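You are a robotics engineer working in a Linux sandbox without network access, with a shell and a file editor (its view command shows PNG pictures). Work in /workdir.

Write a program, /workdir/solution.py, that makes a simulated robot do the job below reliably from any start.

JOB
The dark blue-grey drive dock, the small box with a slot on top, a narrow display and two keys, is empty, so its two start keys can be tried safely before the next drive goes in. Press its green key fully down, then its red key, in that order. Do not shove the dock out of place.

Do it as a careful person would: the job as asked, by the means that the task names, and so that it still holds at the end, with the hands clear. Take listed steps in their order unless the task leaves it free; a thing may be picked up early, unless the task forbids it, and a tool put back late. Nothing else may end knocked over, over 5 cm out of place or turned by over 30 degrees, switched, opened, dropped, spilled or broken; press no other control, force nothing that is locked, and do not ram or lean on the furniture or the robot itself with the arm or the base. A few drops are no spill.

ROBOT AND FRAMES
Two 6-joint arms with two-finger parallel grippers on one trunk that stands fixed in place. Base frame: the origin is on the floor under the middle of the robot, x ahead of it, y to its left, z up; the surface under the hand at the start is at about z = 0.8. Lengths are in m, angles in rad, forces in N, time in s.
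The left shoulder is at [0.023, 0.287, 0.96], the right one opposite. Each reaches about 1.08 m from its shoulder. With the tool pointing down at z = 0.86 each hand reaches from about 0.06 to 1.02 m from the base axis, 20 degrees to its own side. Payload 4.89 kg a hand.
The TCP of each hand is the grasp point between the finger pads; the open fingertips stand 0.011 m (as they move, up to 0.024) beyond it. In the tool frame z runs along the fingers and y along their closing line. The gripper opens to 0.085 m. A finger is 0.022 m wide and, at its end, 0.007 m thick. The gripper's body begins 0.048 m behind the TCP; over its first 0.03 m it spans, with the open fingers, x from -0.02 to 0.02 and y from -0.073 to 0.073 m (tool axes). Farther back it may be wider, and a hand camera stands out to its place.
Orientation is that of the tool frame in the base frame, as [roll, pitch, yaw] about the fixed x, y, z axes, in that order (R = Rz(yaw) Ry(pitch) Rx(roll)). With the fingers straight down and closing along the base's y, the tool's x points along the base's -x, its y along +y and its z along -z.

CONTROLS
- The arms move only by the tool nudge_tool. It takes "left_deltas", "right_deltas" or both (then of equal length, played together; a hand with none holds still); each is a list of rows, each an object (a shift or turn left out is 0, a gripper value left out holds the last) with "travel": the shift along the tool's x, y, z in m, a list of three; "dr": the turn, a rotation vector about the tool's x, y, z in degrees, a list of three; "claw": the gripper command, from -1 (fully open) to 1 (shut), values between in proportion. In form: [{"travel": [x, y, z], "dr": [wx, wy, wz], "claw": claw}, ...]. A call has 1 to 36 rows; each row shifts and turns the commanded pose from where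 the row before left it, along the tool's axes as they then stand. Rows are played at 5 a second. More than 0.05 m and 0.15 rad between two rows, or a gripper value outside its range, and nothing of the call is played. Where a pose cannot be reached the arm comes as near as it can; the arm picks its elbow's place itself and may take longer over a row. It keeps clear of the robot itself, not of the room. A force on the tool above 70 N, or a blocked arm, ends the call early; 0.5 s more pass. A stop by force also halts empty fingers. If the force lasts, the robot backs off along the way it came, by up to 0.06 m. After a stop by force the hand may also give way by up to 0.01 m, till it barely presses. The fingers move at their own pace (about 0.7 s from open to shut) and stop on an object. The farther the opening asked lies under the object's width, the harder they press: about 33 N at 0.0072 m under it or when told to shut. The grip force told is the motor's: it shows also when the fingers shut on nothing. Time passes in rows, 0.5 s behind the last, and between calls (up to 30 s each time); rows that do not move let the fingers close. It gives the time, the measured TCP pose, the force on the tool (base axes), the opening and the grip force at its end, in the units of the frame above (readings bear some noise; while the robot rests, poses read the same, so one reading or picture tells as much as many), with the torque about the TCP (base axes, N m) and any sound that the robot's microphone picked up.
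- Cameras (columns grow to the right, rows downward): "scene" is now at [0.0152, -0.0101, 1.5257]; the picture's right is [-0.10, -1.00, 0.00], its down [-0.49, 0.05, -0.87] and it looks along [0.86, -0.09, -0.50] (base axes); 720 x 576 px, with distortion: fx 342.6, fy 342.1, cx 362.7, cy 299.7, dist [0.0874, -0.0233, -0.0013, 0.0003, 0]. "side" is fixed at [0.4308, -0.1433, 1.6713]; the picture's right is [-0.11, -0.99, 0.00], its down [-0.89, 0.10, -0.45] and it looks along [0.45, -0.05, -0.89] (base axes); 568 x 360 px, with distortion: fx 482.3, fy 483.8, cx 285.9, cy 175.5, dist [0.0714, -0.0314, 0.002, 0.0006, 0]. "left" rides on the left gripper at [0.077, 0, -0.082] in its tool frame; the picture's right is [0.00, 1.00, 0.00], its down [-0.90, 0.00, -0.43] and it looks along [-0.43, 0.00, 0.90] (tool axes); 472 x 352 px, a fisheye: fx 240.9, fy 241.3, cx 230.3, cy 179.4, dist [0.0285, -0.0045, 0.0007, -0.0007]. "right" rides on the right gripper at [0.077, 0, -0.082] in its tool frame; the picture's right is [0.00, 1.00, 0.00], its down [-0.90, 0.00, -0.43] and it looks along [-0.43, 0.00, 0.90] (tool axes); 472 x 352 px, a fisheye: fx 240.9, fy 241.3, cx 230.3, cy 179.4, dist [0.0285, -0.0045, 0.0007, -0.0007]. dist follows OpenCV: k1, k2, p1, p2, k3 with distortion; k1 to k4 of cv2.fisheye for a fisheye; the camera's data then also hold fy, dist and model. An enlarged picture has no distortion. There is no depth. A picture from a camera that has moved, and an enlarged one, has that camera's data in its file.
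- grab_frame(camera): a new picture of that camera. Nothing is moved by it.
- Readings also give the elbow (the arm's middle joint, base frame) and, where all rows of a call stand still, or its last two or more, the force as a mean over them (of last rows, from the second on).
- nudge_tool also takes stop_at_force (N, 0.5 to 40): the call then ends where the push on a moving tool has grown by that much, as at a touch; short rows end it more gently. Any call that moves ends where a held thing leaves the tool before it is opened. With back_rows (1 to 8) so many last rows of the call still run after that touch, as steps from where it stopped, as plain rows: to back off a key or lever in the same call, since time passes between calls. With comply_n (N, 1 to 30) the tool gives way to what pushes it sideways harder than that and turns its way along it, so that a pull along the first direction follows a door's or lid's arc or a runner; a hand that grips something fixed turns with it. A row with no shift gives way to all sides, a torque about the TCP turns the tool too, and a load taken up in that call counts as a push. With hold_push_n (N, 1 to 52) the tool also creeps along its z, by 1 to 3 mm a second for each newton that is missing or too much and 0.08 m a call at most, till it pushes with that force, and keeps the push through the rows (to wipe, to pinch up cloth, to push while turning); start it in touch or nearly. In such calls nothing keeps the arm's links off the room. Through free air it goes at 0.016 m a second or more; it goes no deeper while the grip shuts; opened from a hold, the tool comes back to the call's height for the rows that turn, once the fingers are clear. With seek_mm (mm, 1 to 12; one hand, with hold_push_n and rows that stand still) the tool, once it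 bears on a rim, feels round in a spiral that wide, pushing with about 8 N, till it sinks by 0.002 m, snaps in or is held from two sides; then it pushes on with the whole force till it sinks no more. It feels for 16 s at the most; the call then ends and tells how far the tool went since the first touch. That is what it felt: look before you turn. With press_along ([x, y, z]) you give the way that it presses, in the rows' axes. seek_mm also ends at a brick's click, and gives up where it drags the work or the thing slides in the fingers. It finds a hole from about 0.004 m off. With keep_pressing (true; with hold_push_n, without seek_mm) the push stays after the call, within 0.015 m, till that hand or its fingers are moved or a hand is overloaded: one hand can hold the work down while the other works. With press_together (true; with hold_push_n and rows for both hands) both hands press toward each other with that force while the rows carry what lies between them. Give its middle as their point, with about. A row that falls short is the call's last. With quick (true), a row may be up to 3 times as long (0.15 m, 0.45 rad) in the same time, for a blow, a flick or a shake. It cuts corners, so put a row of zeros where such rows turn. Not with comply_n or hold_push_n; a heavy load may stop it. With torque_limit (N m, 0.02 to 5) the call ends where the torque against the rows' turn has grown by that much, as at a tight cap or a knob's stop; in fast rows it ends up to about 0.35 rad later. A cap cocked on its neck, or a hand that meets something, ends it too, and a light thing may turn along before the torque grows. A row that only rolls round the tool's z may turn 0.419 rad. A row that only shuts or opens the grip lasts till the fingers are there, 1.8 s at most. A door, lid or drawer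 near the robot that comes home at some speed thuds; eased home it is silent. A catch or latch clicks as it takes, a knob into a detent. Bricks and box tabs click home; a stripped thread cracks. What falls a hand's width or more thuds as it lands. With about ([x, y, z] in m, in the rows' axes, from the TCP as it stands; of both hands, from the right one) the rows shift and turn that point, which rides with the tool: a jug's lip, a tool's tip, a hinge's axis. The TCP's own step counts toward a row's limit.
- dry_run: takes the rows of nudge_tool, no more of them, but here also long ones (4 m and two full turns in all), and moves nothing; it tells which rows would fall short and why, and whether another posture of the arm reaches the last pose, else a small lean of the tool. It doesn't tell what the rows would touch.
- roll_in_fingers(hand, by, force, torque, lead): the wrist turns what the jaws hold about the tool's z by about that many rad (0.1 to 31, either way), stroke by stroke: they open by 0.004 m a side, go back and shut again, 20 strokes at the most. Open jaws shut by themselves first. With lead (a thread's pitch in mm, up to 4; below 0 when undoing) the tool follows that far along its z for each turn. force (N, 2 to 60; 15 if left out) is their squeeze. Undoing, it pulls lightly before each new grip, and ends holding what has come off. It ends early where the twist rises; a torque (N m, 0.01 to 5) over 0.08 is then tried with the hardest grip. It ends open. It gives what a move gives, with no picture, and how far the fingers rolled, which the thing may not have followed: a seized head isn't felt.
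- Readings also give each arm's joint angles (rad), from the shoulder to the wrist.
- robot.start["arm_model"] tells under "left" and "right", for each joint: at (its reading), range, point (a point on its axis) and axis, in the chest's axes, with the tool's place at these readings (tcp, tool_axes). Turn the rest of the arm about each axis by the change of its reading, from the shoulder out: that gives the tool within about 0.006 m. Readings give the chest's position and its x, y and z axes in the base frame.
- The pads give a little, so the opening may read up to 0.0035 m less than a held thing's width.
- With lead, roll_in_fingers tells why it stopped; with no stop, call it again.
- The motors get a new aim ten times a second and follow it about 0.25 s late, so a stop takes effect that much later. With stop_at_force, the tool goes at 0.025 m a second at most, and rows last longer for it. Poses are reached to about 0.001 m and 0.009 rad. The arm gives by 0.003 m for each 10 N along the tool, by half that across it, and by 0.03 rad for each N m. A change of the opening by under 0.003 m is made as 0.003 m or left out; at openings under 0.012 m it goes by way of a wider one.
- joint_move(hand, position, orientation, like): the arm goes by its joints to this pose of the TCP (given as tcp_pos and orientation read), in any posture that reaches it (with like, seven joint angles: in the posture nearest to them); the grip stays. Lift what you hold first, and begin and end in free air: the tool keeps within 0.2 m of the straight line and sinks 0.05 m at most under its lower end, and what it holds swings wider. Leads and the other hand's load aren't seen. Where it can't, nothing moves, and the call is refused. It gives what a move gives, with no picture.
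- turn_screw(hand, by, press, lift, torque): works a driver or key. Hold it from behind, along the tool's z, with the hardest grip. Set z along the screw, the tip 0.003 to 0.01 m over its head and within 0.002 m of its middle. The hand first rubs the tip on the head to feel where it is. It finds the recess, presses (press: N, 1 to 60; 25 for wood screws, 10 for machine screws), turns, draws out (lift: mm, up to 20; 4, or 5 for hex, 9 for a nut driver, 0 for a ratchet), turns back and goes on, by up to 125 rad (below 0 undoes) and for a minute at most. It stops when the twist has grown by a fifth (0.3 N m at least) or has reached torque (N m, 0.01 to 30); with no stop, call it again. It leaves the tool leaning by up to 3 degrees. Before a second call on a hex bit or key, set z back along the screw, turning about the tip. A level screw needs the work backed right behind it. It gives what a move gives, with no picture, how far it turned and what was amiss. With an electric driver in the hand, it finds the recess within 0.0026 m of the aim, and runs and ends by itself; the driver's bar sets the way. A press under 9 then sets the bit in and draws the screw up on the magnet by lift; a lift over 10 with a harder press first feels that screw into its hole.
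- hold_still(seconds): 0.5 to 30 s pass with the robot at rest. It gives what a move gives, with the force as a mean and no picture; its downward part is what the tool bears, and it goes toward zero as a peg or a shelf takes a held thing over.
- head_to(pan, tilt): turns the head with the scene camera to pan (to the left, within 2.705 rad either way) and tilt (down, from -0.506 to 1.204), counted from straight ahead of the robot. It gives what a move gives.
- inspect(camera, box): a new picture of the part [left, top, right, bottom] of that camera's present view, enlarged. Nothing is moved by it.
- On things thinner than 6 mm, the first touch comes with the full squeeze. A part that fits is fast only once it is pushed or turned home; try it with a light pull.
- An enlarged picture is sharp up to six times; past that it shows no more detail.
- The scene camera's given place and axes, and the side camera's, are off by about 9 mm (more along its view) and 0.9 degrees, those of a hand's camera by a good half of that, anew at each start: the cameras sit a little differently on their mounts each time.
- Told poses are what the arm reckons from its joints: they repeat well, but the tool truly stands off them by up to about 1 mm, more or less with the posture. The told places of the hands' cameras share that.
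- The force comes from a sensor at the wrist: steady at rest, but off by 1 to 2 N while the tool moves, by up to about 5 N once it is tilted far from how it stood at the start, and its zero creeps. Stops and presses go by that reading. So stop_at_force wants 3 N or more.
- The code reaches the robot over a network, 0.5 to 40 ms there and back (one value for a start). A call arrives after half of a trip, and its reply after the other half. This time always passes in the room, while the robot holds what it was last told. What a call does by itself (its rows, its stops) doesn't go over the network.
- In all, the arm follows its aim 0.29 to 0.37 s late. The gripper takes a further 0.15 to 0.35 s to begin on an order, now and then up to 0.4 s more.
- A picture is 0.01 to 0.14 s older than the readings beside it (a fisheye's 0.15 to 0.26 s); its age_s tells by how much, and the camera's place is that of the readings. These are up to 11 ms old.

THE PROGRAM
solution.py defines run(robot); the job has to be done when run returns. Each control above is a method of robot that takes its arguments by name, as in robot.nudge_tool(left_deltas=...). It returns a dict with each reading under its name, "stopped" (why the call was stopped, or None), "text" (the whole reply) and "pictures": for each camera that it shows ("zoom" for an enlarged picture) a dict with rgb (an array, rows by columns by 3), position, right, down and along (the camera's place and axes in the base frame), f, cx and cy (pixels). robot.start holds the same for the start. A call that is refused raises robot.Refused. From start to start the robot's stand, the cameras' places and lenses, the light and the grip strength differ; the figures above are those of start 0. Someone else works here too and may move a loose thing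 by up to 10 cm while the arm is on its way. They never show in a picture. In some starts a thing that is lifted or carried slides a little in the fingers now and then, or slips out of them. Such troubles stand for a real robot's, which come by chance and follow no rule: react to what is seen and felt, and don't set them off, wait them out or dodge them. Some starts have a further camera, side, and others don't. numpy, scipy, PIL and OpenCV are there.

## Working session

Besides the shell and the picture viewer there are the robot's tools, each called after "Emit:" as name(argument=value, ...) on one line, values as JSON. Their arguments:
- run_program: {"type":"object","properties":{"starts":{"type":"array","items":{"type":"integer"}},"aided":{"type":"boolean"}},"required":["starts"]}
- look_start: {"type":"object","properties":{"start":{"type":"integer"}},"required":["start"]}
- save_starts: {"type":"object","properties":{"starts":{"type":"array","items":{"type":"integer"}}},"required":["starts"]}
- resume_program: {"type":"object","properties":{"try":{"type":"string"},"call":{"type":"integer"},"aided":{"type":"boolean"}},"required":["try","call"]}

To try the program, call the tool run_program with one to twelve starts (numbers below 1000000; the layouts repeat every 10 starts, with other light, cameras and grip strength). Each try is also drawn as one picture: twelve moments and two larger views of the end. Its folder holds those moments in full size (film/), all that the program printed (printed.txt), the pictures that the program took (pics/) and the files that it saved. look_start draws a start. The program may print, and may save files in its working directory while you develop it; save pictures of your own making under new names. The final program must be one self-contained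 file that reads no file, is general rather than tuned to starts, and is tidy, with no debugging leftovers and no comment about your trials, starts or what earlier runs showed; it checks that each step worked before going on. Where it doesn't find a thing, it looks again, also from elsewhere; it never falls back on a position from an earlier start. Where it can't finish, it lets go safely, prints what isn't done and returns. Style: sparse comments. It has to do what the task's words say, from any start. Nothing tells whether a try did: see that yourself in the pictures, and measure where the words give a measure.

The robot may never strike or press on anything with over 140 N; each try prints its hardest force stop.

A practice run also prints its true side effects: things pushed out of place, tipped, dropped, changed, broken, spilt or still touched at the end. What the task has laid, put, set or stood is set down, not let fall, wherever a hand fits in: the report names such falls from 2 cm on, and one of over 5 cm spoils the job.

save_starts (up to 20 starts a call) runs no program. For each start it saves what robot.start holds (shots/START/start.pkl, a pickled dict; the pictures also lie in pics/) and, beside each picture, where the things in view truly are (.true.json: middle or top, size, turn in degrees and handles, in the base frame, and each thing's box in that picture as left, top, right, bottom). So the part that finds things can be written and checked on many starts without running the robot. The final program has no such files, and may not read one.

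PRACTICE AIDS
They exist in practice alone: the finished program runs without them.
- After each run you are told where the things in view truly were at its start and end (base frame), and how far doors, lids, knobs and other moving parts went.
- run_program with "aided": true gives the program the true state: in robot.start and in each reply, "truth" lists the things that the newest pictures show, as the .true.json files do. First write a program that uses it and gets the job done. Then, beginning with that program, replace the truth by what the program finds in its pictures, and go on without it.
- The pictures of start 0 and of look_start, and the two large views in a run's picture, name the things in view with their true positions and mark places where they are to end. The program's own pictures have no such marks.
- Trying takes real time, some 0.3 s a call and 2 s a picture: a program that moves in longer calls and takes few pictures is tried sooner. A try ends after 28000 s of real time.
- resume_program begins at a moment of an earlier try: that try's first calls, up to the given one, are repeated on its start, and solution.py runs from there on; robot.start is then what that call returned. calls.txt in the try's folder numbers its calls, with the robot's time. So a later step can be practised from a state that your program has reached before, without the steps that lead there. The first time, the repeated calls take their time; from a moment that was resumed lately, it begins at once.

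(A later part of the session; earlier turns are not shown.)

Emit:
run_program(starts=[1030,20481,7772,315,90214,5556,64007,128,433339,871,26002,999983])

```text
start 1030: the program ran to its end; ended at 70 s after 55 calls; force stops 0; side effects: none; picture: runs/007_start1030/film.png
truly, at the start (base frame, m): test key middle [0.932, -0.032, 0.823], slid to -0.0 (shut 0.0, open 0.002); erase key middle [0.932, -0.088, 0.823], slid to -0.0 (shut 0.0, open 0.002); 8 GB memory module middle [0.66, 0.27, 0.803], turned -96.0 degrees; 480 GB drive middle [0.665, 0.16, 0.805], turned -86.0 degrees; antistatic pad middle [0.7, 0.16, 0.801], turned -90.0 degrees; dust brush middle [0.635, -0.325, 0.808], turned -86.0 degrees; laptop battery pack middle [0.768, 0.18, 0.811], turned -88.0 degrees; nylon spudger middle [0.607, -0.331, 0.802], turned -89.0 degrees; used 120 GB drive middle [0.675, 0.045, 0.805], turned -4.0 degrees; microfibre cloth middle [0.648, -0.128, 0.803], its own corners [[0.571, -0.052, 0.803], [0.574, -0.2, 0.803], [0.722, -0.2, 0.803], [0.719, -0.053, 0.803]], 100% lying open; flux remover bottle trigger middle [0.948, 0.298, 1.025], turned to -0.0 degrees (shut 0.0, open 20.0); coin cell middle [0.937, 0.193, 1.173], turned 10.0 degrees; kitchen scale tare button middle [0.849, 0.065, 0.819], slid to -0.0 (shut 0.0, open 0.002); steel parts dish middle [0.805, -0.1, 0.815], turned -90.0 degrees; coin cell middle [0.849, -0.215, 0.802], turned -40.0 degrees; opening pick middle [0.937, 0.096, 1.172], turned -90.0 degrees
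truly, at the end (base frame, m): test key middle [0.932, -0.032, 0.823], slid to -0.0 (shut 0.0, open 0.002); erase key middle [0.932, -0.088, 0.823], slid to -0.0 (shut 0.0, open 0.002); dust brush middle [0.635, -0.325, 0.808], turned -86.0 degrees; nylon spudger middle [0.607, -0.331, 0.802], turned -89.0 degrees; 8 GB memory module middle [0.66, 0.27, 0.803], turned -96.0 degrees; microfibre cloth middle [0.648, -0.128, 0.803], its own corners [[0.571, -0.052, 0.803], [0.574, -0.2, 0.803], [0.722, -0.2, 0.803], [0.719, -0.053, 0.803]], 100% lying open; 480 GB drive middle [0.665, 0.16, 0.805], turned -86.0 degrees; antistatic pad middle [0.7, 0.16, 0.801], turned -90.0 degrees; laptop battery pack middle [0.768, 0.18, 0.811], turned -88.0 degrees; used 120 GB drive middle [0.675, 0.045, 0.805], turned -4.0 degrees; steel parts dish middle [0.805, -0.1, 0.815], turned -90.0 degrees; coin cell middle [0.849, -0.215, 0.802], turned -40.0 degrees; coin cell middle [0.855, -0.185, 0.802], turned -90.0 degrees; old laptop middle [0.831, -0.471, 0.823], turned -85.0 degrees; tester key middle [0.896, -0.2, 0.817], slid to -0.0 (shut 0.0, open 0.002); rim contact middle [0.908, -0.2, 0.817], slid to -0.0 (shut 0.0, open 0.008)
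truly, parts that move: test key slides from 0 (shut) to 2 (open) mm: -0 at the start, -0 to 2 on the way, -0 at the end; erase key slides from 0 (shut) to 2 (open) mm: -0 at the start, -0 to 2 on the way, -0 at the end; flux remover bottle trigger turns from 0 (shut) to 20 (open) degrees: -0 at the start, -0 to -0 on the way, -0 at the end; kitchen scale tare button slides from 0 (shut) to 2 (open) mm: -0 at the start, -0 to -0 on the way, -0 at the end; tester key slides from 0 (shut) to 2 (open) mm: -0 at the start, -0 to -0 on the way, -0 at the end; rim contact slides from 0 (shut) to 8 (open) mm: -0 at the start, -0 to -0 on the way, -0 at the end; bottom right small parts cabinet drawer slides from 0 (shut) to 125 (open) mm: 0 at the start, 0 to 0 on the way, 0 at the end
The green key clicked and went down to its stop.
The red key clicked and went down to its stop.
Done: green, then red, with the dock in its place.

start 20481: the program ran to its end; ended at 69 s after 54 calls; force stops 0; side effects: none; picture: runs/007_start20481/film.png
truly, at the start (base frame, m): test key middle [0.882, 0.068, 0.823], slid to -0.0 (shut 0.0, open 0.002); erase key middle [0.882, 0.012, 0.823], slid to -0.0 (shut 0.0, open 0.002); 480 GB drive middle [0.615, 0.26, 0.805], turned -86.0 degrees; used 120 GB drive middle [0.625, 0.145, 0.805], turned -4.0 degrees; antistatic pad middle [0.65, 0.26, 0.801], turned -90.0 degrees; 8 GB memory module middle [0.61, 0.37, 0.803], turned -96.0 degrees; laptop battery pack middle [0.718, 0.28, 0.811], turned -88.0 degrees; dust brush middle [0.585, -0.225, 0.808], turned -86.0 degrees; nylon spudger middle [0.557, -0.231, 0.802], turned -89.0 degrees; microfibre cloth middle [0.598, -0.028, 0.803], its own corners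 [[0.521, 0.048, 0.803], [0.524, -0.1, 0.803], [0.672, -0.1, 0.803], [0.669, 0.047, 0.803]], 100% lying open; old laptop middle [0.781, -0.371, 0.823], turned -85.0 degrees; kitchen scale tare button middle [0.799, 0.165, 0.819], slid to -0.0 (shut 0.0, open 0.002); bottom cover middle [0.794, -0.419, 0.843], turned -165.0 degrees; old laptop lid middle [0.78, -0.371, 0.804], turned to -0.0 degrees (shut 0.0, open 130.0); steel parts dish middle [0.755, 0.0, 0.815], turned -90.0 degrees; far left top drawer middle [0.419, 0.217, 0.635], slid to 0.0 (shut 0.0, open 0.36)
truly, at the end (base frame, m): test key middle [0.882, 0.068, 0.823], slid to -0.0 (shut 0.0, open 0.002); erase key middle [0.882, 0.012, 0.823], slid to -0.0 (shut 0.0, open 0.002); 480 GB drive middle [0.615, 0.26, 0.805], turned -86.0 degrees; used 120 GB drive middle [0.625, 0.145, 0.805], turned -4.0 degrees; antistatic pad middle [0.65, 0.26, 0.801], turned -90.0 degrees; 8 GB memory module middle [0.61, 0.37, 0.803], turned -96.0 degrees; laptop battery pack middle [0.718, 0.28, 0.811], turned -88.0 degrees; nylon spudger middle [0.557, -0.231, 0.802], turned -89.0 degrees; dust brush middle [0.585, -0.225, 0.808], turned -86.0 degrees; microfibre cloth middle [0.598, -0.028, 0.803], its own corners [[0.521, 0.048, 0.803], [0.524, -0.1, 0.803], [0.672, -0.1, 0.803], [0.669, 0.047, 0.803]], 100% lying open; kitchen scale tare button middle [0.799, 0.165, 0.819], slid to -0.0 (shut 0.0, open 0.002); steel parts dish middle [0.755, 0.0, 0.815], turned -90.0 degrees; far left top drawer middle [0.419, 0.217, 0.635], slid to 0.0 (shut 0.0, open 0.36); opening pick middle [0.887, 0.196, 1.172], turned -90.0 degrees; coin cell middle [0.887, 0.293, 1.173], turned 10.0 degrees; spare rubber foot middle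 [0.878, 0.105, 1.173], turned -90.0 degrees
truly, parts that move: test key slides from 0 (shut) to 2 (open) mm: -0 at the start, -0 to 2 on the way, -0 at the end; erase key slides from 0 (shut) to 2 (open) mm: -0 at the start, -0 to 2 on the way, -0 at the end; kitchen scale tare button slides from 0 (shut) to 2 (open) mm: -0 at the start, -0 to -0 on the way, -0 at the end; old laptop lid turns from 0 (shut) to 130 (open) degrees: -0 at the start, -0 to -0 on the way, -0 at the end; far left top drawer slides from 0 (shut) to 360 (open) mm: 0 at the start, 0 to 0 on the way, 0 at the end; tester key slides from 0 (shut) to 2 (open) mm: -0 at the start, -0 to -0 on the way, -0 at the end; bottom right small parts cabinet drawer slides from 0 (shut) to 125 (open) mm: 0 at the start, 0 to 0 on the way, 0 at the end; rim contact slides from 0 (shut) to 8 (open) mm: -0 at the start, -0 to -0 on the way, -0 at the end
The green key clicked and went down to its stop.
The red key clicked and went down to its stop.
Done: green, then red, with the dock in its place.

start 7772: the program ran to its end; ended at 69 s after 55 calls; force stops 0; side effects: none; picture: runs/007_start7772/film.png
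truly, at the start (base frame, m): test key middle [0.882, 0.018, 0.823], slid to -0.0 (shut 0.0, open 0.002); erase key middle [0.882, -0.038, 0.823], slid to -0.0 (shut 0.0, open 0.002); 480 GB drive middle [0.615, 0.21, 0.805], turned -86.0 degrees; antistatic pad middle [0.65, 0.21, 0.801], turned -90.0 degrees; 8 GB memory module middle [0.61, 0.32, 0.803], turned -96.0 degrees; laptop battery pack middle [0.718, 0.23, 0.811], turned -88.0 degrees; used 120 GB drive middle [0.625, 0.095, 0.805], turned -4.0 degrees; dust brush middle [0.585, -0.275, 0.808], turned -86.0 degrees; nylon spudger middle [0.557, -0.281, 0.802], turned -89.0 degrees; kitchen scale tare button middle [0.799, 0.115, 0.819], slid to -0.0 (shut 0.0, open 0.002); microfibre cloth middle [0.598, -0.078, 0.803], its own corners [[0.521, -0.002, 0.803], [0.524, -0.15, 0.803], [0.672, -0.15, 0.803], [0.669, -0.003, 0.803]], 100% lying open; flux remover bottle trigger middle [0.898, 0.348, 1.025], turned to -0.0 degrees (shut 0.0, open 20.0); coin cell middle [0.887, 0.243, 1.173], turned 10.0 degrees; opening pick middle [0.887, 0.146, 1.172], turned -90.0 degrees; kitchen scale middle [0.885, 0.17, 0.809], turned -90.0 degrees; flux remover bottle middle [0.93, 0.33, 0.935], turned -30.0 degrees
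truly, at the end (base frame, m): test key middle [0.882, 0.018, 0.823], slid to -0.0 (shut 0.0, open 0.002); erase key middle [0.882, -0.038, 0.823], slid to -0.0 (shut 0.0, open 0.002); 8 GB memory module middle [0.61, 0.32, 0.803], turned -96.0 degrees; 480 GB drive middle [0.615, 0.21, 0.805], turned -86.0 degrees; dust brush middle [0.585, -0.275, 0.808], turned -86.0 degrees; antistatic pad middle [0.65, 0.21, 0.801], turned -90.0 degrees; nylon spudger middle [0.557, -0.281, 0.802], turned -89.0 degrees; used 120 GB drive middle [0.625, 0.095, 0.805], turned -4.0 degrees; microfibre cloth middle [0.598, -0.078, 0.803], its own corners [[0.521, -0.002, 0.803], [0.524, -0.15, 0.803], [0.672, -0.15, 0.803], [0.669, -0.003, 0.803]], 100% lying open; laptop battery pack middle [0.718, 0.23, 0.811], turned -88.0 degrees; far left top drawer middle [0.419, 0.167, 0.635], slid to 0.0 (shut 0.0, open 0.36); steel parts dish middle [0.755, -0.05, 0.815], turned -90.0 degrees; coin cell middle [0.799, -0.165, 0.802], turned -40.0 degrees; coin cell middle [0.805, -0.135, 0.802], turned -90.0 degrees; old laptop middle [0.781, -0.421, 0.823], turned -85.0 degrees; kitchen scale tare button middle [0.799, 0.115, 0.819], slid to -0.0 (shut 0.0, open 0.002)
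truly, parts that move: test key slides from 0 (shut) to 2 (open) mm: -0 at the start, -0 to 2 on the way, -0 at the end; erase key slides from 0 (shut) to 2 (open) mm: -0 at the start, -0 to 2 on the way, -0 at the end; kitchen scale tare button slides from 0 (shut) to 2 (open) mm: -0 at the start, -0 to -0 on the way, -0 at the end; flux remover bottle trigger turns from 0 (shut) to 20 (open) degrees: -0 at the start, -0 to -0 on the way, -0 at the end; far left top drawer slides from 0 (shut) to 360 (open) mm: 0 at the start, 0 to 0 on the way, 0 at the end; tester key slides from 0 (shut) to 2 (open) mm: -0 at the start, -0 to -0 on the way, -0 at the end; rim contact slides from 0 (shut) to 8 (open) mm: -0 at the start, -0 to -0 on the way, -0 at the end
The green key clicked and went down to its stop.
The red key clicked and went down to its stop.
Done: green, then red, with the dock in its place.

start 315: the program ran to its end; ended at 66 s after 53 calls; force stops 0; side effects: none; picture: runs/007_start315/film.png
truly, at the start (base frame, m): test key middle [0.882, 0.018, 0.823], slid to -0.0 (shut 0.0, open 0.002); erase key middle [0.882, -0.038, 0.823], slid to -0.0 (shut 0.0, open 0.002); 480 GB drive middle [0.615, 0.21, 0.805], turned -86.0 degrees; used 120 GB drive middle [0.625, 0.095, 0.805], turned -4.0 degrees; antistatic pad middle [0.65, 0.21, 0.801], turned -90.0 degrees; dust brush middle [0.585, -0.275, 0.808], turned -86.0 degrees; nylon spudger middle [0.557, -0.281, 0.802], turned -89.0 degrees; 8 GB memory module middle [0.61, 0.32, 0.803], turned -96.0 degrees; laptop battery pack middle [0.718, 0.23, 0.811], turned -88.0 degrees; microfibre cloth middle [0.598, -0.078, 0.803], its own corners [[0.521, -0.002, 0.803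], [0.524, -0.15, 0.803], [0.672, -0.15, 0.803], [0.669, -0.003, 0.803]], 100% lying open; coin cell middle [0.799, -0.165, 0.802], turned -40.0 degrees; steel parts dish middle [0.755, -0.05, 0.815], turned -90.0 degrees; coin cell middle [0.805, -0.135, 0.802], turned -90.0 degrees; tester key middle [0.846, -0.15, 0.817], slid to -0.0 (shut 0.0, open 0.002); kitchen scale tare button middle [0.799, 0.115, 0.819], slid to -0.0 (shut 0.0, open 0.002); old laptop middle [0.781, -0.421, 0.823], turned -85.0 degrees
truly, at the end (base frame, m): test key middle [0.882, 0.018, 0.823], slid to -0.0 (shut 0.0, open 0.002); erase key middle [0.882, -0.038, 0.823], slid to -0.0 (shut 0.0, open 0.002); dust brush middle [0.585, -0.275, 0.808], turned -86.0 degrees; nylon spudger middle [0.557, -0.281, 0.802], turned -89.0 degrees; microfibre cloth middle [0.598, -0.078, 0.803], its own corners [[0.521, -0.002, 0.803], [0.524, -0.15, 0.803], [0.672, -0.15, 0.803], [0.669, -0.003, 0.803]], 100% lying open; 480 GB drive middle [0.615, 0.21, 0.805], turned -86.0 degrees; 8 GB memory module middle [0.61, 0.32, 0.803], turned -96.0 degrees; coin cell middle [0.799, -0.165, 0.802], turned -40.0 degrees; antistatic pad middle [0.65, 0.21, 0.801], turned -90.0 degrees; steel parts dish middle [0.755, -0.05, 0.815], turned -90.0 degrees; coin cell middle [0.805, -0.135, 0.802], turned -90.0 degrees; used 120 GB drive middle [0.625, 0.095, 0.805], turned -4.0 degrees; tester key middle [0.846, -0.15, 0.817], slid to -0.0 (shut 0.0, open 0.002); rim contact middle [0.858, -0.15, 0.817], slid to -0.0 (shut 0.0, open 0.008); old laptop middle [0.781, -0.421, 0.823], turned -85.0 degrees; spare rubber foot middle [0.878, 0.055, 1.173], turned -90.0 degrees
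truly, parts that move: test key slides from 0 (shut) to 2 (open) mm: -0 at the start, -0 to 2 on the way, -0 at the end; erase key slides from 0 (shut) to 2 (open) mm: -0 at the start, -0 to 2 on the way, -0 at the end; tester key slides from 0 (shut) to 2 (open) mm: -0 at the start, -0 to -0 on the way, -0 at the end; kitchen scale tare button slides from 0 (shut) to 2 (open) mm: -0 at the start, -0 to -0 on the way, -0 at the end; rim contact slides from 0 (shut) to 8 (open) mm: -0 at the start, -0 to -0 on the way, -0 at the end
The green key clicked and went down to its stop.
The red key clicked and went down to its stop.
Done: green, then red, with the dock in its place.

start 90214: the program ran to its end; ended at 69 s after 55 calls; force stops 0; side effects: none; picture: runs/007_start90214/film.png
truly, at the start (base frame, m): test key middle [0.882, 0.068, 0.823], slid to -0.0 (shut 0.0, open 0.002); erase key middle [0.882, 0.012, 0.823], slid to -0.0 (shut 0.0, open 0.002); 480 GB drive middle [0.615, 0.26, 0.805], turned -86.0 degrees; dust brush middle [0.585, -0.225, 0.808], turned -86.0 degrees; nylon spudger middle [0.557, -0.231, 0.802], turned -89.0 degrees; used 120 GB drive middle [0.625, 0.145, 0.805], turned -4.0 degrees; antistatic pad middle [0.65, 0.26, 0.801], turned -90.0 degrees; 8 GB memory module middle [0.61, 0.37, 0.803], turned -96.0 degrees; laptop battery pack middle [0.718, 0.28, 0.811], turned -88.0 degrees; microfibre cloth middle [0.598, -0.028, 0.803], its own corners [[0.521, 0.048, 0.803], [0.524, -0.1, 0.803], [0.672, -0.1, 0.803], [0.669, 0.047, 0.803]], 100% lying open; kitchen scale tare button middle [0.799, 0.165, 0.819], slid to -0.0 (shut 0.0, open 0.002); old laptop middle [0.781, -0.371, 0.823], turned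 -85.0 degrees; coin cell middle [0.799, -0.115, 0.802], turned -40.0 degrees; steel parts dish middle [0.755, 0.0, 0.815], turned -90.0 degrees; coin cell middle [0.805, -0.085, 0.802], turned -90.0 degrees; opening pick middle [0.887, 0.196, 1.172], turned -90.0 degrees
truly, at the end (base frame, m): test key middle [0.882, 0.068, 0.823], slid to -0.0 (shut 0.0, open 0.002); erase key middle [0.882, 0.012, 0.823], slid to -0.0 (shut 0.0, open 0.002); dust brush middle [0.585, -0.225, 0.808], turned -86.0 degrees; nylon spudger middle [0.557, -0.231, 0.802], turned -89.0 degrees; 480 GB drive middle [0.615, 0.26, 0.805], turned -86.0 degrees; microfibre cloth middle [0.598, -0.028, 0.803], its own corners [[0.521, 0.048, 0.803], [0.524, -0.1, 0.803], [0.672, -0.1, 0.803], [0.669, 0.047, 0.803]], 100% lying open; 8 GB memory module middle [0.61, 0.37, 0.803], turned -96.0 degrees; antistatic pad middle [0.65, 0.26, 0.801], turned -90.0 degrees; used 120 GB drive middle [0.625, 0.145, 0.805], turned -4.0 degrees; laptop battery pack middle [0.718, 0.28, 0.811], turned -88.0 degrees; old laptop middle [0.781, -0.371, 0.823], turned -85.0 degrees; coin cell middle [0.799, -0.115, 0.802], turned -40.0 degrees; steel parts dish middle [0.755, 0.0, 0.815], turned -90.0 degrees; coin cell middle [0.805, -0.085, 0.802], turned -90.0 degrees; far left top drawer middle [0.419, 0.217, 0.635], slid to 0.0 (shut 0.0, open 0.36); old laptop lid middle [0.78, -0.371, 0.804], turned to -0.0 degrees (shut 0.0, open 130.0)
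truly, parts that move: test key slides from 0 (shut) to 2 (open) mm: -0 at the start, -0 to 2 on the way, -0 at the end; erase key slides from 0 (shut) to 2 (open) mm: -0 at the start, -0 to 2 on the way, -0 at the end; kitchen scale tare button slides from 0 (shut) to 2 (open) mm: -0 at the start, -0 to -0 on the way, -0 at the end; far left top drawer slides from 0 (shut) to 360 (open) mm: 0 at the start, 0 to 0 on the way, 0 at the end; old laptop lid turns from 0 (shut) to 130 (open) degrees: -0 at the start, -0 to -0 on the way, -0 at the end; tester key slides from 0 (shut) to 2 (open) mm: -0 at the start, -0 to -0 on the way, -0 at the end; rim contact slides from 0 (shut) to 8 (open) mm: -0 at the start, -0 to -0 on the way, -0 at the end
The green key clicked and went down to its stop.
The red key clicked and went down to its stop.
Done: green, then red, with the dock in its place.

start 5556: the program ran to its end; ended at 65 s after 53 calls; force stops 0; side effects: none; picture: runs/007_start5556/film.png
truly, at the start (base frame, m): test key middle [0.932, -0.032, 0.823], slid to -0.0 (shut 0.0, open 0.002); erase key middle [0.932, -0.088, 0.823], slid to -0.0 (shut 0.0, open 0.002); dust brush middle [0.635, -0.325, 0.808], turned -86.0 degrees; nylon spudger middle [0.607, -0.331, 0.802], turned -89.0 degrees; 480 GB drive middle [0.665, 0.16, 0.805], turned -86.0 degrees; 8 GB memory module middle [0.66, 0.27, 0.803], turned -96.0 degrees; antistatic pad middle [0.7, 0.16, 0.801], turned -90.0 degrees; microfibre cloth middle [0.648, -0.128, 0.803], its own corners [[0.571, -0.052, 0.803], [0.574, -0.2, 0.803], [0.722, -0.2, 0.803], [0.719, -0.053, 0.803]], 100% lying open; laptop battery pack middle [0.768, 0.18, 0.811], turned -88.0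 degrees; used 120 GB drive middle [0.675, 0.045, 0.805], turned -4.0 degrees; old laptop middle [0.831, -0.471, 0.823], turned -85.0 degrees; old laptop lid middle [0.83, -0.471, 0.804], turned to -0.0 degrees (shut 0.0, open 130.0); bottom cover middle [0.844, -0.519, 0.843], turned -165.0 degrees; coin cell middle [0.937, 0.193, 1.173], turned 10.0 degrees; coin cell middle [0.849, -0.215, 0.802], turned -40.0 degrees; opening pick middle [0.937, 0.096, 1.172], turned -90.0 degrees
truly, at the end (base frame, m): test key middle [0.932, -0.032, 0.823], slid to -0.0 (shut 0.0, open 0.002); erase key middle [0.932, -0.088, 0.823], slid to -0.0 (shut 0.0, open 0.002); dust brush middle [0.635, -0.325, 0.808], turned -86.0 degrees; nylon spudger middle [0.607, -0.331, 0.802], turned -89.0 degrees; microfibre cloth middle [0.648, -0.128, 0.803], its own corners [[0.571, -0.052, 0.803], [0.574, -0.2, 0.803], [0.722, -0.2, 0.803], [0.719, -0.053, 0.803]], 100% lying open; old laptop middle [0.831, -0.471, 0.823], turned -85.0 degrees; 8 GB memory module middle [0.66, 0.27, 0.803], turned -96.0 degrees; 480 GB drive middle [0.665, 0.16, 0.805], turned -86.0 degrees; old laptop lid middle [0.83, -0.471, 0.804], turned to -0.0 degrees (shut 0.0, open 130.0); bottom cover middle [0.844, -0.519, 0.843], turned -165.0 degrees; coin cell middle [0.849, -0.215, 0.802], turned -40.0 degrees; antistatic pad middle [0.7, 0.16, 0.801], turned -90.0 degrees; coin cell middle [0.855, -0.185, 0.802], turned -90.0 degrees; steel parts dish middle [0.805, -0.1, 0.815], turned -90.0 degrees; tester key middle [0.896, -0.2, 0.817], slid to -0.0 (shut 0.0, open 0.002); used 120 GB drive middle [0.675, 0.045, 0.805], turned -4.0 degrees
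truly, parts that move: test key slides from 0 (shut) to 2 (open) mm: -0 at the start, -0 to 2 on the way, -0 at the end; erase key slides from 0 (shut) to 2 (open) mm: -0 at the start, -0 to 2 on the way, -0 at the end; old laptop lid turns from 0 (shut) to 130 (open) degrees: -0 at the start, -0 to -0 on the way, -0 at the end; tester key slides from 0 (shut) to 2 (open) mm: -0 at the start, -0 to -0 on the way, -0 at the end; rim contact slides from 0 (shut) to 8 (open) mm: -0 at the start, -0 to -0 on the way, -0 at the end; kitchen scale tare button slides from 0 (shut) to 2 (open) mm: -0 at the start, -0 to -0 on the way, -0 at the end; bottom right small parts cabinet drawer slides from 0 (shut) to 125 (open) mm: 0 at the start, 0 to 0 on the way, 0 at the end
The green key clicked and went down to its stop.
The red key clicked and went down to its stop.
Done: green, then red, with the dock in its place.

start 64007: the program ran to its end; ended at 67 s after 53 calls; force stops 0; side effects: none; picture: runs/007_start64007/film.png
truly, at the start (base frame, m): test key middle [0.882, 0.068, 0.823], slid to -0.0 (shut 0.0, open 0.002); erase key middle [0.882, 0.012, 0.823], slid to -0.0 (shut 0.0, open 0.002); dust brush middle [0.585, -0.225, 0.808], turned -86.0 degrees; nylon spudger middle [0.557, -0.231, 0.802], turned -89.0 degrees; 480 GB drive middle [0.615, 0.26, 0.805], turned -86.0 degrees; microfibre cloth middle [0.598, -0.028, 0.803], its own corners [[0.521, 0.048, 0.803], [0.524, -0.1, 0.803], [0.672, -0.1, 0.803], [0.669, 0.047, 0.803]], 100% lying open; 8 GB memory module middle [0.61, 0.37, 0.803], turned -96.0 degrees; antistatic pad middle [0.65, 0.26, 0.801], turned -90.0 degrees; used 120 GB drive middle [0.625, 0.145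, 0.805], turned -4.0 degrees; coin cell middle [0.799, -0.115, 0.802], turned -40.0 degrees; coin cell middle [0.805, -0.085, 0.802], turned -90.0 degrees; laptop battery pack middle [0.718, 0.28, 0.811], turned -88.0 degrees; steel parts dish middle [0.755, 0.0, 0.815], turned -90.0 degrees; old laptop middle [0.781, -0.371, 0.823], turned -85.0 degrees; tester key middle [0.846, -0.1, 0.817], slid to -0.0 (shut 0.0, open 0.002); old laptop lid middle [0.78, -0.371, 0.804], turned to -0.0 degrees (shut 0.0, open 130.0)
truly, at the end (base frame, m): test key middle [0.882, 0.068, 0.823], slid to -0.0 (shut 0.0, open 0.002); erase key middle [0.882, 0.012, 0.823], slid to -0.0 (shut 0.0, open 0.002); nylon spudger middle [0.557, -0.231, 0.802], turned -89.0 degrees; dust brush middle [0.585, -0.225, 0.808], turned -86.0 degrees; 480 GB drive middle [0.615, 0.26, 0.805], turned -86.0 degrees; 8 GB memory module middle [0.61, 0.37, 0.803], turned -96.0 degrees; antistatic pad middle [0.65, 0.26, 0.801], turned -90.0 degrees; used 120 GB drive middle [0.625, 0.145, 0.805], turned -4.0 degrees; laptop battery pack middle [0.718, 0.28, 0.811], turned -88.0 degrees; microfibre cloth middle [0.598, -0.028, 0.803], its own corners [[0.521, 0.048, 0.803], [0.524, -0.1, 0.803], [0.672, -0.1, 0.803], [0.669, 0.047, 0.803]], 100% lying open; old laptop middle [0.781, -0.371, 0.823], turned -85.0 degrees; old laptop lid middle [0.78, -0.371, 0.804], turned to -0.0 degrees (shut 0.0, open 130.0); coin cell middle [0.799, -0.115, 0.802], turned -40.0 degrees; bottom cover middle [0.794, -0.419, 0.843], turned -165.0 degrees; kitchen scale tare button middle [0.799, 0.165, 0.819], slid to -0.0 (shut 0.0, open 0.002); steel parts dish middle [0.755, 0.0, 0.815], turned -90.0 degrees
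truly, parts that move: test key slides from 0 (shut) to 2 (open) mm: -0 at the start, -0 to 2 on the way, -0 at the end; erase key slides from 0 (shut) to 2 (open) mm: -0 at the start, -0 to 2 on the way, -0 at the end; tester key slides from 0 (shut) to 2 (open) mm: -0 at the start, -0 to -0 on the way, -0 at the end; old laptop lid turns from 0 (shut) to 130 (open) degrees: -0 at the start, -0 to -0 on the way, -0 at the end; rim contact slides from 0 (shut) to 8 (open) mm: -0 at the start, -0 to -0 on the way, -0 at the end; kitchen scale tare button slides from 0 (shut) to 2 (open) mm: -0 at the start, -0 to -0 on the way, -0 at the end
The green key clicked and went down to its stop.
The red key clicked and went down to its stop.
Done: green, then red, with the dock in its place.

start 128: the program ran to its end; ended at 68 s after 55 calls; force stops 0; side effects: none; picture: runs/007_start128/film.png
truly, at the start (base frame, m): test key middle [0.882, 0.018, 0.823], slid to -0.0 (shut 0.0, open 0.002); erase key middle [0.882, -0.038, 0.823], slid to -0.0 (shut 0.0, open 0.002); dust brush middle [0.585, -0.275, 0.808], turned -86.0 degrees; nylon spudger middle [0.557, -0.281, 0.802], turned -89.0 degrees; old laptop middle [0.781, -0.421, 0.823], turned -85.0 degrees; 480 GB drive middle [0.615, 0.21, 0.805], turned -86.0 degrees; 8 GB memory module middle [0.61, 0.32, 0.803], turned -96.0 degrees; antistatic pad middle [0.65, 0.21, 0.801], turned -90.0 degrees; bottom cover middle [0.794, -0.469, 0.843], turned -165.0 degrees; old laptop lid middle [0.78, -0.421, 0.804], turned to -0.0 degrees (shut 0.0, open 130.0); laptop battery pack middle [0.718, 0.23, 0.811], turned -88.0 degrees; used 120 GB drive middle [0.625, 0.095, 0.805], turned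 -4.0 degrees; microfibre cloth middle [0.598, -0.078, 0.803], its own corners [[0.521, -0.002, 0.803], [0.524, -0.15, 0.803], [0.672, -0.15, 0.803], [0.669, -0.003, 0.803]], 100% lying open; coin cell middle [0.887, 0.243, 1.173], turned 10.0 degrees; coin cell middle [0.799, -0.165, 0.802], turned -40.0 degrees; coin cell middle [0.805, -0.135, 0.802], turned -90.0 degrees
truly, at the end (base frame, m): test key middle [0.882, 0.018, 0.823], slid to -0.0 (shut 0.0, open 0.002); erase key middle [0.882, -0.038, 0.823], slid to -0.0 (shut 0.0, open 0.002); dust brush middle [0.585, -0.275, 0.808], turned -86.0 degrees; nylon spudger middle [0.557, -0.281, 0.802], turned -89.0 degrees; old laptop middle [0.781, -0.421, 0.823], turned -85.0 degrees; bottom cover middle [0.794, -0.469, 0.843], turned -165.0 degrees; old laptop lid middle [0.78, -0.421, 0.804], turned to -0.0 degrees (shut 0.0, open 130.0); microfibre cloth middle [0.598, -0.078, 0.803], its own corners [[0.521, -0.002, 0.803], [0.524, -0.15, 0.803], [0.672, -0.15, 0.803], [0.669, -0.003, 0.803]], 100% lying open; coin cell middle [0.799, -0.165, 0.802], turned -40.0 degrees; 8 GB memory module middle [0.61, 0.32, 0.803], turned -96.0 degrees; 480 GB drive middle [0.615, 0.21, 0.805], turned -86.0 degrees; coin cell middle [0.805, -0.135, 0.802], turned -90.0 degrees; tester key middle [0.846, -0.15, 0.817], slid to -0.0 (shut 0.0, open 0.002); antistatic pad middle [0.65, 0.21, 0.801], turned -90.0 degrees; rim contact middle [0.858, -0.15, 0.817], slid to -0.0 (shut 0.0, open 0.008); steel parts dish middle [0.755, -0.05, 0.815], turned -90.0 degrees
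truly, parts that move: test key slides from 0 (shut) to 2 (open) mm: -0 at the start, -0 to 2 on the way, -0 at the end; erase key slides from 0 (shut) to 2 (open) mm: -0 at the start, -0 to 2 on the way, -0 at the end; old laptop lid turns from 0 (shut) to 130 (open) degrees: -0 at the start, -0 to -0 on the way, -0 at the end; tester key slides from 0 (shut) to 2 (open) mm: -0 at the start, -0 to -0 on the way, -0 at the end; rim contact slides from 0 (shut) to 8 (open) mm: -0 at the start, -0 to -0 on the way, -0 at the end; kitchen scale tare button slides from 0 (shut) to 2 (open) mm: -0 at the start, -0 to -0 on the way, -0 at the end; bottom right small parts cabinet drawer slides from 0 (shut) to 125 (open) mm: 0 at the start, 0 to 0 on the way, 0 at the end
The green key clicked and went down to its stop.
The red key clicked and went down to its stop.
Done: green, then red, with the dock in its place.

start 433339: the program ran to its end; ended at 67 s after 55 calls; force stops 0; side effects: none; picture: runs/007_start433339/film.png
truly, at the start (base frame, m): test key middle [0.932, -0.032, 0.823], slid to -0.0 (shut 0.0, open 0.002); erase key middle [0.932, -0.088, 0.823], slid to -0.0 (shut 0.0, open 0.002); dust brush middle [0.635, -0.325, 0.808], turned -86.0 degrees; nylon spudger middle [0.607, -0.331, 0.802], turned -89.0 degrees; microfibre cloth middle [0.648, -0.128, 0.803], its own corners [[0.571, -0.052, 0.803], [0.574, -0.2, 0.803], [0.722, -0.2, 0.803], [0.719, -0.053, 0.803]], 100% lying open; 480 GB drive middle [0.665, 0.16, 0.805], turned -86.0 degrees; coin cell middle [0.849, -0.215, 0.802], turned -40.0 degrees; 8 GB memory module middle [0.66, 0.27, 0.803], turned -96.0 degrees; steel parts dish middle [0.805, -0.1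, 0.815], turned -90.0 degrees; coin cell middle [0.855, -0.185, 0.802], turned -90.0 degrees; antistatic pad middle [0.7, 0.16, 0.801], turned -90.0 degrees; used 120 GB drive middle [0.675, 0.045, 0.805], turned -4.0 degrees; old laptop middle [0.831, -0.471, 0.823], turned -85.0 degrees; tester key middle [0.896, -0.2, 0.817], slid to -0.0 (shut 0.0, open 0.002); laptop battery pack middle [0.768, 0.18, 0.811], turned -88.0 degrees; old laptop lid middle [0.83, -0.471, 0.804], turned to -0.0 degrees (shut 0.0, open 130.0)
truly, at the end (base frame, m): test key middle [0.932, -0.032, 0.823], slid to -0.0 (shut 0.0, open 0.002); erase key middle [0.932, -0.088, 0.823], slid to -0.0 (shut 0.0, open 0.002); dust brush middle [0.635, -0.325, 0.808], turned -86.0 degrees; nylon spudger middle [0.607, -0.331, 0.802], turned -89.0 degrees; microfibre cloth middle [0.648, -0.128, 0.803], its own corners [[0.571, -0.052, 0.803], [0.574, -0.2, 0.803], [0.722, -0.2, 0.803], [0.719, -0.053, 0.803]], 100% lying open; coin cell middle [0.849, -0.215, 0.802], turned -40.0 degrees; steel parts dish middle [0.805, -0.1, 0.815], turned -90.0 degrees; coin cell middle [0.855, -0.185, 0.802], turned -90.0 degrees; old laptop middle [0.831, -0.471, 0.823], turned -85.0 degrees; tester key middle [0.896, -0.2, 0.817], slid to -0.0 (shut 0.0, open 0.002); rim contact middle [0.908, -0.2, 0.817], slid to -0.0 (shut 0.0, open 0.008); old laptop lid middle [0.83, -0.471, 0.804], turned to -0.0 degrees (shut 0.0, open 130.0); 8 GB memory module middle [0.66, 0.27, 0.803], turned -96.0 degrees; bottom cover middle [0.844, -0.519, 0.843], turned -165.0 degrees; coin cell tester middle [0.93, -0.2, 0.809], turned -90.0 degrees; 480 GB drive middle [0.665, 0.16, 0.805], turned -86.0 degrees
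truly, parts that move: test key slides from 0 (shut) to 2 (open) mm: -0 at the start, -0 to 2 on the way, -0 at the end; erase key slides from 0 (shut) to 2 (open) mm: -0 at the start, -0 to 2 on the way, -0 at the end; tester key slides from 0 (shut) to 2 (open) mm: -0 at the start, -0 to -0 on the way, -0 at the end; old laptop lid turns from 0 (shut) to 130 (open) degrees: -0 at the start, -0 to -0 on the way, -0 at the end; rim contact slides from 0 (shut) to 8 (open) mm: -0 at the start, -0 to -0 on the way, -0 at the end; kitchen scale tare button slides from 0 (shut) to 2 (open) mm: -0 at the start, -0 to -0 on the way, -0 at the end; bottom right small parts cabinet drawer slides from 0 (shut) to 125 (open) mm: 0 at the start, 0 to 0 on the way, 0 at the end
The green key clicked and went down to its stop.
The red key clicked and went down to its stop.
Done: green, then red, with the dock in its place.

start 871: the program ran to its end; ended at 68 s after 53 calls; force stops 0; side effects: none; picture: runs/007_start871/film.png
truly, at the start (base frame, m): test key middle [0.882, 0.068, 0.823], slid to -0.0 (shut 0.0, open 0.002); erase key middle [0.882, 0.012, 0.823], slid to -0.0 (shut 0.0, open 0.002); 480 GB drive middle [0.615, 0.26, 0.805], turned -86.0 degrees; used 120 GB drive middle [0.625, 0.145, 0.805], turned -4.0 degrees; antistatic pad middle [0.65, 0.26, 0.801], turned -90.0 degrees; dust brush middle [0.585, -0.225, 0.808], turned -86.0 degrees; 8 GB memory module middle [0.61, 0.37, 0.803], turned -96.0 degrees; nylon spudger middle [0.557, -0.231, 0.802], turned -89.0 degrees; laptop battery pack middle [0.718, 0.28, 0.811], turned -88.0 degrees; microfibre cloth middle [0.598, -0.028, 0.803], its own corners [[0.521, 0.048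, 0.803], [0.524, -0.1, 0.803], [0.672, -0.1, 0.803], [0.669, 0.047, 0.803]], 100% lying open; coin cell middle [0.799, -0.115, 0.802], turned -40.0 degrees; steel parts dish middle [0.755, 0.0, 0.815], turned -90.0 degrees; kitchen scale tare button middle [0.799, 0.165, 0.819], slid to -0.0 (shut 0.0, open 0.002); coin cell middle [0.805, -0.085, 0.802], turned -90.0 degrees; tester key middle [0.846, -0.1, 0.817], slid to -0.0 (shut 0.0, open 0.002); old laptop middle [0.781, -0.371, 0.823], turned -85.0 degrees
truly, at the end (base frame, m): test key middle [0.882, 0.068, 0.823], slid to -0.0 (shut 0.0, open 0.002); erase key middle [0.882, 0.012, 0.823], slid to -0.0 (shut 0.0, open 0.002); 480 GB drive middle [0.615, 0.26, 0.805], turned -86.0 degrees; used 120 GB drive middle [0.625, 0.145, 0.805], turned -4.0 degrees; antistatic pad middle [0.65, 0.26, 0.801], turned -90.0 degrees; 8 GB memory module middle [0.61, 0.37, 0.803], turned -96.0 degrees; nylon spudger middle [0.557, -0.231, 0.802], turned -89.0 degrees; dust brush middle [0.585, -0.225, 0.808], turned -86.0 degrees; laptop battery pack middle [0.718, 0.28, 0.811], turned -88.0 degrees; microfibre cloth middle [0.598, -0.028, 0.803], its own corners [[0.521, 0.048, 0.803], [0.524, -0.1, 0.803], [0.672, -0.1, 0.803], [0.669, 0.047, 0.803]], 100% lying open; kitchen scale tare button middle [0.799, 0.165, 0.819], slid to -0.0 (shut 0.0, open 0.002); steel parts dish middle [0.755, 0.0, 0.815], turned -90.0 degrees; far left top drawer middle [0.419, 0.217, 0.635], slid to 0.0 (shut 0.0, open 0.36); spare rubber foot middle [0.878, 0.105, 1.173], turned -90.0 degrees; flux remover bottle trigger middle [0.898, 0.398, 1.025], turned to -0.0 degrees (shut 0.0, open 20.0); old laptop middle [0.781, -0.371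, 0.823], turned -85.0 degrees
truly, parts that move: test key slides from 0 (shut) to 2 (open) mm: -0 at the start, -0 to 2 on the way, -0 at the end; erase key slides from 0 (shut) to 2 (open) mm: -0 at the start, -0 to 2 on the way, -0 at the end; kitchen scale tare button slides from 0 (shut) to 2 (open) mm: -0 at the start, -0 to -0 on the way, -0 at the end; tester key slides from 0 (shut) to 2 (open) mm: -0 at the start, -0 to -0 on the way, -0 at the end; far left top drawer slides from 0 (shut) to 360 (open) mm: 0 at the start, 0 to 0 on the way, 0 at the end; flux remover bottle trigger turns from 0 (shut) to 20 (open) degrees: -0 at the start, -0 to -0 on the way, -0 at the end; rim contact slides from 0 (shut) to 8 (open) mm: -0 at the start, -0 to -0 on the way, -0 at the end; bottom right small parts cabinet drawer slides from 0 (shut) to 125 (open) mm: 0 at the start, 0 to 0 on the way, 0 at the end
The green key clicked and went down to its stop.
The red key clicked and went down to its stop.
Done: green, then red, with the dock in its place.

start 26002: the program ran to its end; ended at 68 s after 53 calls; force stops 0; side effects: none; picture: runs/007_start26002/film.png
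truly, at the start (base frame, m): test key middle [0.882, 0.018, 0.823], slid to -0.0 (shut 0.0, open 0.002); erase key middle [0.882, -0.038, 0.823], slid to -0.0 (shut 0.0, open 0.002); 480 GB drive middle [0.615, 0.21, 0.805], turned -86.0 degrees; antistatic pad middle [0.65, 0.21, 0.801], turned -90.0 degrees; used 120 GB drive middle [0.625, 0.095, 0.805], turned -4.0 degrees; 8 GB memory module middle [0.61, 0.32, 0.803], turned -96.0 degrees; laptop battery pack middle [0.718, 0.23, 0.811], turned -88.0 degrees; dust brush middle [0.585, -0.275, 0.808], turned -86.0 degrees; nylon spudger middle [0.557, -0.281, 0.802], turned -89.0 degrees; old laptop middle [0.781, -0.421, 0.823], turned -85.0 degrees; kitchen scale tare button middle [0.799, 0.115, 0.819], slid to -0.0 (shut 0.0, open 0.002); bottom cover middle [0.794, -0.469, 0.843], turned -165.0 degrees; microfibre cloth middle [0.598, -0.078, 0.803], its own corners [[0.521, -0.002, 0.803], [0.524, -0.15, 0.803], [0.672, -0.15, 0.803], [0.669, -0.003, 0.803]], 100% lying open; old laptop lid middle [0.78, -0.421, 0.804], turned to -0.0 degrees (shut 0.0, open 130.0); coin cell middle [0.799, -0.165, 0.802], turned -40.0 degrees; coin cell middle [0.805, -0.135, 0.802], turned -90.0 degrees
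truly, at the end (base frame, m): test key middle [0.882, 0.018, 0.823], slid to -0.0 (shut 0.0, open 0.002); erase key middle [0.882, -0.038, 0.823], slid to -0.0 (shut 0.0, open 0.002); 480 GB drive middle [0.615, 0.21, 0.805], turned -86.0 degrees; 8 GB memory module middle [0.61, 0.32, 0.803], turned -96.0 degrees; dust brush middle [0.585, -0.275, 0.808], turned -86.0 degrees; antistatic pad middle [0.65, 0.21, 0.801], turned -90.0 degrees; nylon spudger middle [0.557, -0.281, 0.802], turned -89.0 degrees; used 120 GB drive middle [0.625, 0.095, 0.805], turned -4.0 degrees; old laptop middle [0.781, -0.421, 0.823], turned -85.0 degrees; bottom cover middle [0.794, -0.469, 0.843], turned -165.0 degrees; laptop battery pack middle [0.718, 0.23, 0.811], turned -88.0 degrees; old laptop lid middle [0.78, -0.421, 0.804], turned to -0.0 degrees (shut 0.0, open 130.0); coin cell middle [0.799, -0.165, 0.802], turned -40.0 degrees; microfibre cloth middle [0.598, -0.078, 0.803], its own corners [[0.521, -0.002, 0.803], [0.524, -0.15, 0.803], [0.672, -0.15, 0.803], [0.669, -0.003, 0.803]], 100% lying open; far left top drawer middle [0.419, 0.167, 0.635], slid to 0.0 (shut 0.0, open 0.36); coin cell middle [0.805, -0.135, 0.802], turned -90.0 degrees
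truly, parts that move: test key slides from 0 (shut) to 2 (open) mm: -0 at the start, -0 to 2 on the way, -0 at the end; erase key slides from 0 (shut) to 2 (open) mm: -0 at the start, -0 to 2 on the way, -0 at the end; kitchen scale tare button slides from 0 (shut) to 2 (open) mm: -0 at the start, -0 to -0 on the way, -0 at the end; old laptop lid turns from 0 (shut) to 130 (open) degrees: -0 at the start, -0 to -0 on the way, -0 at the end; far left top drawer slides from 0 (shut) to 360 (open) mm: 0 at the start, 0 to 0 on the way, 0 at the end; tester key slides from 0 (shut) to 2 (open) mm: -0 at the start, -0 to -0 on the way, -0 at the end; rim contact slides from 0 (shut) to 8 (open) mm: -0 at the start, -0 to -0 on the way, -0 at the end; bottom right small parts cabinet drawer slides from 0 (shut) to 125 (open) mm: 0 at the start, 0 to 0 on the way, 0 at the end
The green key clicked and went down to its stop.
The red key clicked and went down to its stop.
Done: green, then red, with the dock in its place.

start 999983: the program ran to its end; ended at 67 s after 54 calls; force stops 0; side effects: none; picture: runs/007_start999983/film.png
truly, at the start (base frame, m): test key middle [0.932, -0.032, 0.823], slid to -0.0 (shut 0.0, open 0.002); erase key middle [0.932, -0.088, 0.823], slid to -0.0 (shut 0.0, open 0.002); 8 GB memory module middle [0.66, 0.27, 0.803], turned -96.0 degrees; nylon spudger middle [0.607, -0.331, 0.802], turned -89.0 degrees; dust brush middle [0.635, -0.325, 0.808], turned -86.0 degrees; 480 GB drive middle [0.665, 0.16, 0.805], turned -86.0 degrees; antistatic pad middle [0.7, 0.16, 0.801], turned -90.0 degrees; laptop battery pack middle [0.768, 0.18, 0.811], turned -88.0 degrees; microfibre cloth middle [0.648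, -0.128, 0.803], its own corners [[0.571, -0.052, 0.803], [0.574, -0.2, 0.803], [0.722, -0.2, 0.803], [0.719, -0.053, 0.803]], 100% lying open; flux remover bottle trigger middle [0.948, 0.298, 1.025], turned to -0.0 degrees (shut 0.0, open 20.0); used 120 GB drive middle [0.675, 0.045, 0.805], turned -4.0 degrees; opening pick middle [0.937, 0.096, 1.172], turned -90.0 degrees; bottom second small parts cabinet drawer middle [0.971, 0.193, 1.2], slid to 0.0 (shut 0.0, open 0.125); bottom left small parts cabinet drawer middle [0.971, 0.29, 1.2], slid to 0.0 (shut 0.0, open 0.125); kitchen scale tare button middle [0.849, 0.065, 0.819], slid to -0.0 (shut 0.0, open 0.002); spare rubber foot middle [0.928, 0.005, 1.173], turned -90.0 degrees
truly, at the end (base frame, m): test key middle [0.932, -0.032, 0.823], slid to -0.0 (shut 0.0, open 0.002); erase key middle [0.932, -0.088, 0.823], slid to -0.0 (shut 0.0, open 0.002); nylon spudger middle [0.607, -0.331, 0.802], turned -89.0 degrees; dust brush middle [0.635, -0.325, 0.808], turned -86.0 degrees; 8 GB memory module middle [0.66, 0.27, 0.803], turned -96.0 degrees; microfibre cloth middle [0.648, -0.128, 0.803], its own corners [[0.571, -0.052, 0.803], [0.574, -0.2, 0.803], [0.722, -0.2, 0.803], [0.719, -0.053, 0.803]], 100% lying open; 480 GB drive middle [0.665, 0.16, 0.805], turned -86.0 degrees; antistatic pad middle [0.7, 0.16, 0.801], turned -90.0 degrees; laptop battery pack middle [0.768, 0.18, 0.811], turned -88.0 degrees; used 120 GB drive middle [0.675, 0.045, 0.805], turned -4.0 degrees; steel parts dish middle [0.805, -0.1, 0.815], turned -90.0 degrees; coin cell middle [0.849, -0.215, 0.802], turned -40.0 degrees; old laptop middle [0.831, -0.471, 0.823], turned -85.0 degrees; coin cell middle [0.855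, -0.185, 0.802], turned -90.0 degrees; flux remover bottle trigger middle [0.948, 0.298, 1.025], turned to -0.0 degrees (shut 0.0, open 20.0); old laptop lid middle [0.83, -0.471, 0.804], turned to -0.0 degrees (shut 0.0, open 130.0)
truly, parts that move: test key slides from 0 (shut) to 2 (open) mm: -0 at the start, -0 to 2 on the way, -0 at the end; erase key slides from 0 (shut) to 2 (open) mm: -0 at the start, -0 to 2 on the way, -0 at the end; flux remover bottle trigger turns from 0 (shut) to 20 (open) degrees: -0 at the start, -0 to -0 on the way, -0 at the end; bottom second small parts cabinet drawer slides from 0 (shut) to 125 (open) mm: 0 at the start, 0 to 0 on the way, 0 at the end; bottom left small parts cabinet drawer slides from 0 (shut) to 125 (open) mm: 0 at the start, 0 to 0 on the way, 0 at the end; kitchen scale tare button slides from 0 (shut) to 2 (open) mm: -0 at the start, -0 to -0 on the way, -0 at the end; old laptop lid turns from 0 (shut) to 130 (open) degrees: -0 at the start, -0 to -0 on the way, -0 at the end; tester key slides from 0 (shut) to 2 (open) mm: -0 at the start, -0 to -0 on the way, -0 at the end
The green key clicked and went down to its stop.
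The red key clicked and went down to its stop.
Done: green, then red, with the dock in its place.
```

```bash
cd /workdir && cmp solution.py dev/v3.py && echo same && wc -l solution.py && python3 -m py_compile solution.py && ls runs | tail -30 && for d in runs/007_start*/; do echo "== $d"; ls $d | tr '\n' ' '; echo; cat $d/printed.txt; done
```

```text
same
391 solution.py
004_start1
004_start14
004_start2
004_start3
004_start4
004_start5
004_start7
005_start0
005_start21
005_start22
005_start23
006_start1
006_start2
006_start3
006_start4
006_start5
006_start6
006_start7
007_start1030
007_start128
007_start20481
007_start26002
007_start315
007_start433339
007_start5556
007_start64007
007_start7772
007_start871
007_start90214
007_start999983
== runs/007_start1030/
calls.txt film film.png pics printed.txt solution.py 
The green key clicked and went down to its stop.
The red key clicked and went down to its stop.
Done: green, then red, with the dock in its place.
== runs/007_start128/
calls.txt film film.png pics printed.txt solution.py 
The green key clicked and went down to its stop.
The red key clicked and went down to its stop.
Done: green, then red, with the dock in its place.
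== runs/007_start20481/
calls.txt film film.png pics printed.txt solution.py 
The green key clicked and went down to its stop.
The red key clicked and went down to its stop.
Done: green, then red, with the dock in its place.
== runs/007_start26002/
calls.txt film film.png pics printed.txt solution.py 
The green key clicked and went down to its stop.
The red key clicked and went down to its stop.
Done: green, then red, with the dock in its place.
== runs/007_start315/
calls.txt film film.png pics printed.txt solution.py 
The green key clicked and went down to its stop.
The red key clicked and went down to its stop.
Done: green, then red, with the dock in its place.
== runs/007_start433339/
calls.txt film film.png pics printed.txt solution.py 
The green key clicked and went down to its stop.
The red key clicked and went down to its stop.
Done: green, then red, with the dock in its place.
== runs/007_start5556/
calls.txt film film.png pics printed.txt solution.py 
The green key clicked and went down to its stop.
The red key clicked and went down to its stop.
Done: green, then red, with the dock in its place.
== runs/007_start64007/
calls.txt film film.png pics printed.txt solution.py 
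The green key clicked and went down to its stop.
The red key clicked and went down to its stop.
Done: green, then red, with the dock in its place.
== runs/007_start7772/
calls.txt film film.png pics printed.txt solution.py 
The green key clicked and went down to its stop.
The red key clicked and went down to its stop.
Done: green, then red, with the dock in its place.
== runs/007_start871/
calls.txt film film.png pics printed.txt solution.py 
The green key clicked and went down to its stop.
The red key clicked and went down to its stop.
Done: green, then red, with the dock in its place.
== runs/007_start90214/
calls.txt film film.png pics printed.txt solution.py 
The green key clicked and went down to its stop.
The red key clicked and went down to its stop.
Done: green, then red, with the dock in its place.
== runs/007_start999983/
calls.txt film film.png pics printed.txt solution.py 
The green key clicked and went down to its stop.
The red key clicked and went down to its stop.
Done: green, then red, with the dock in its place.
```

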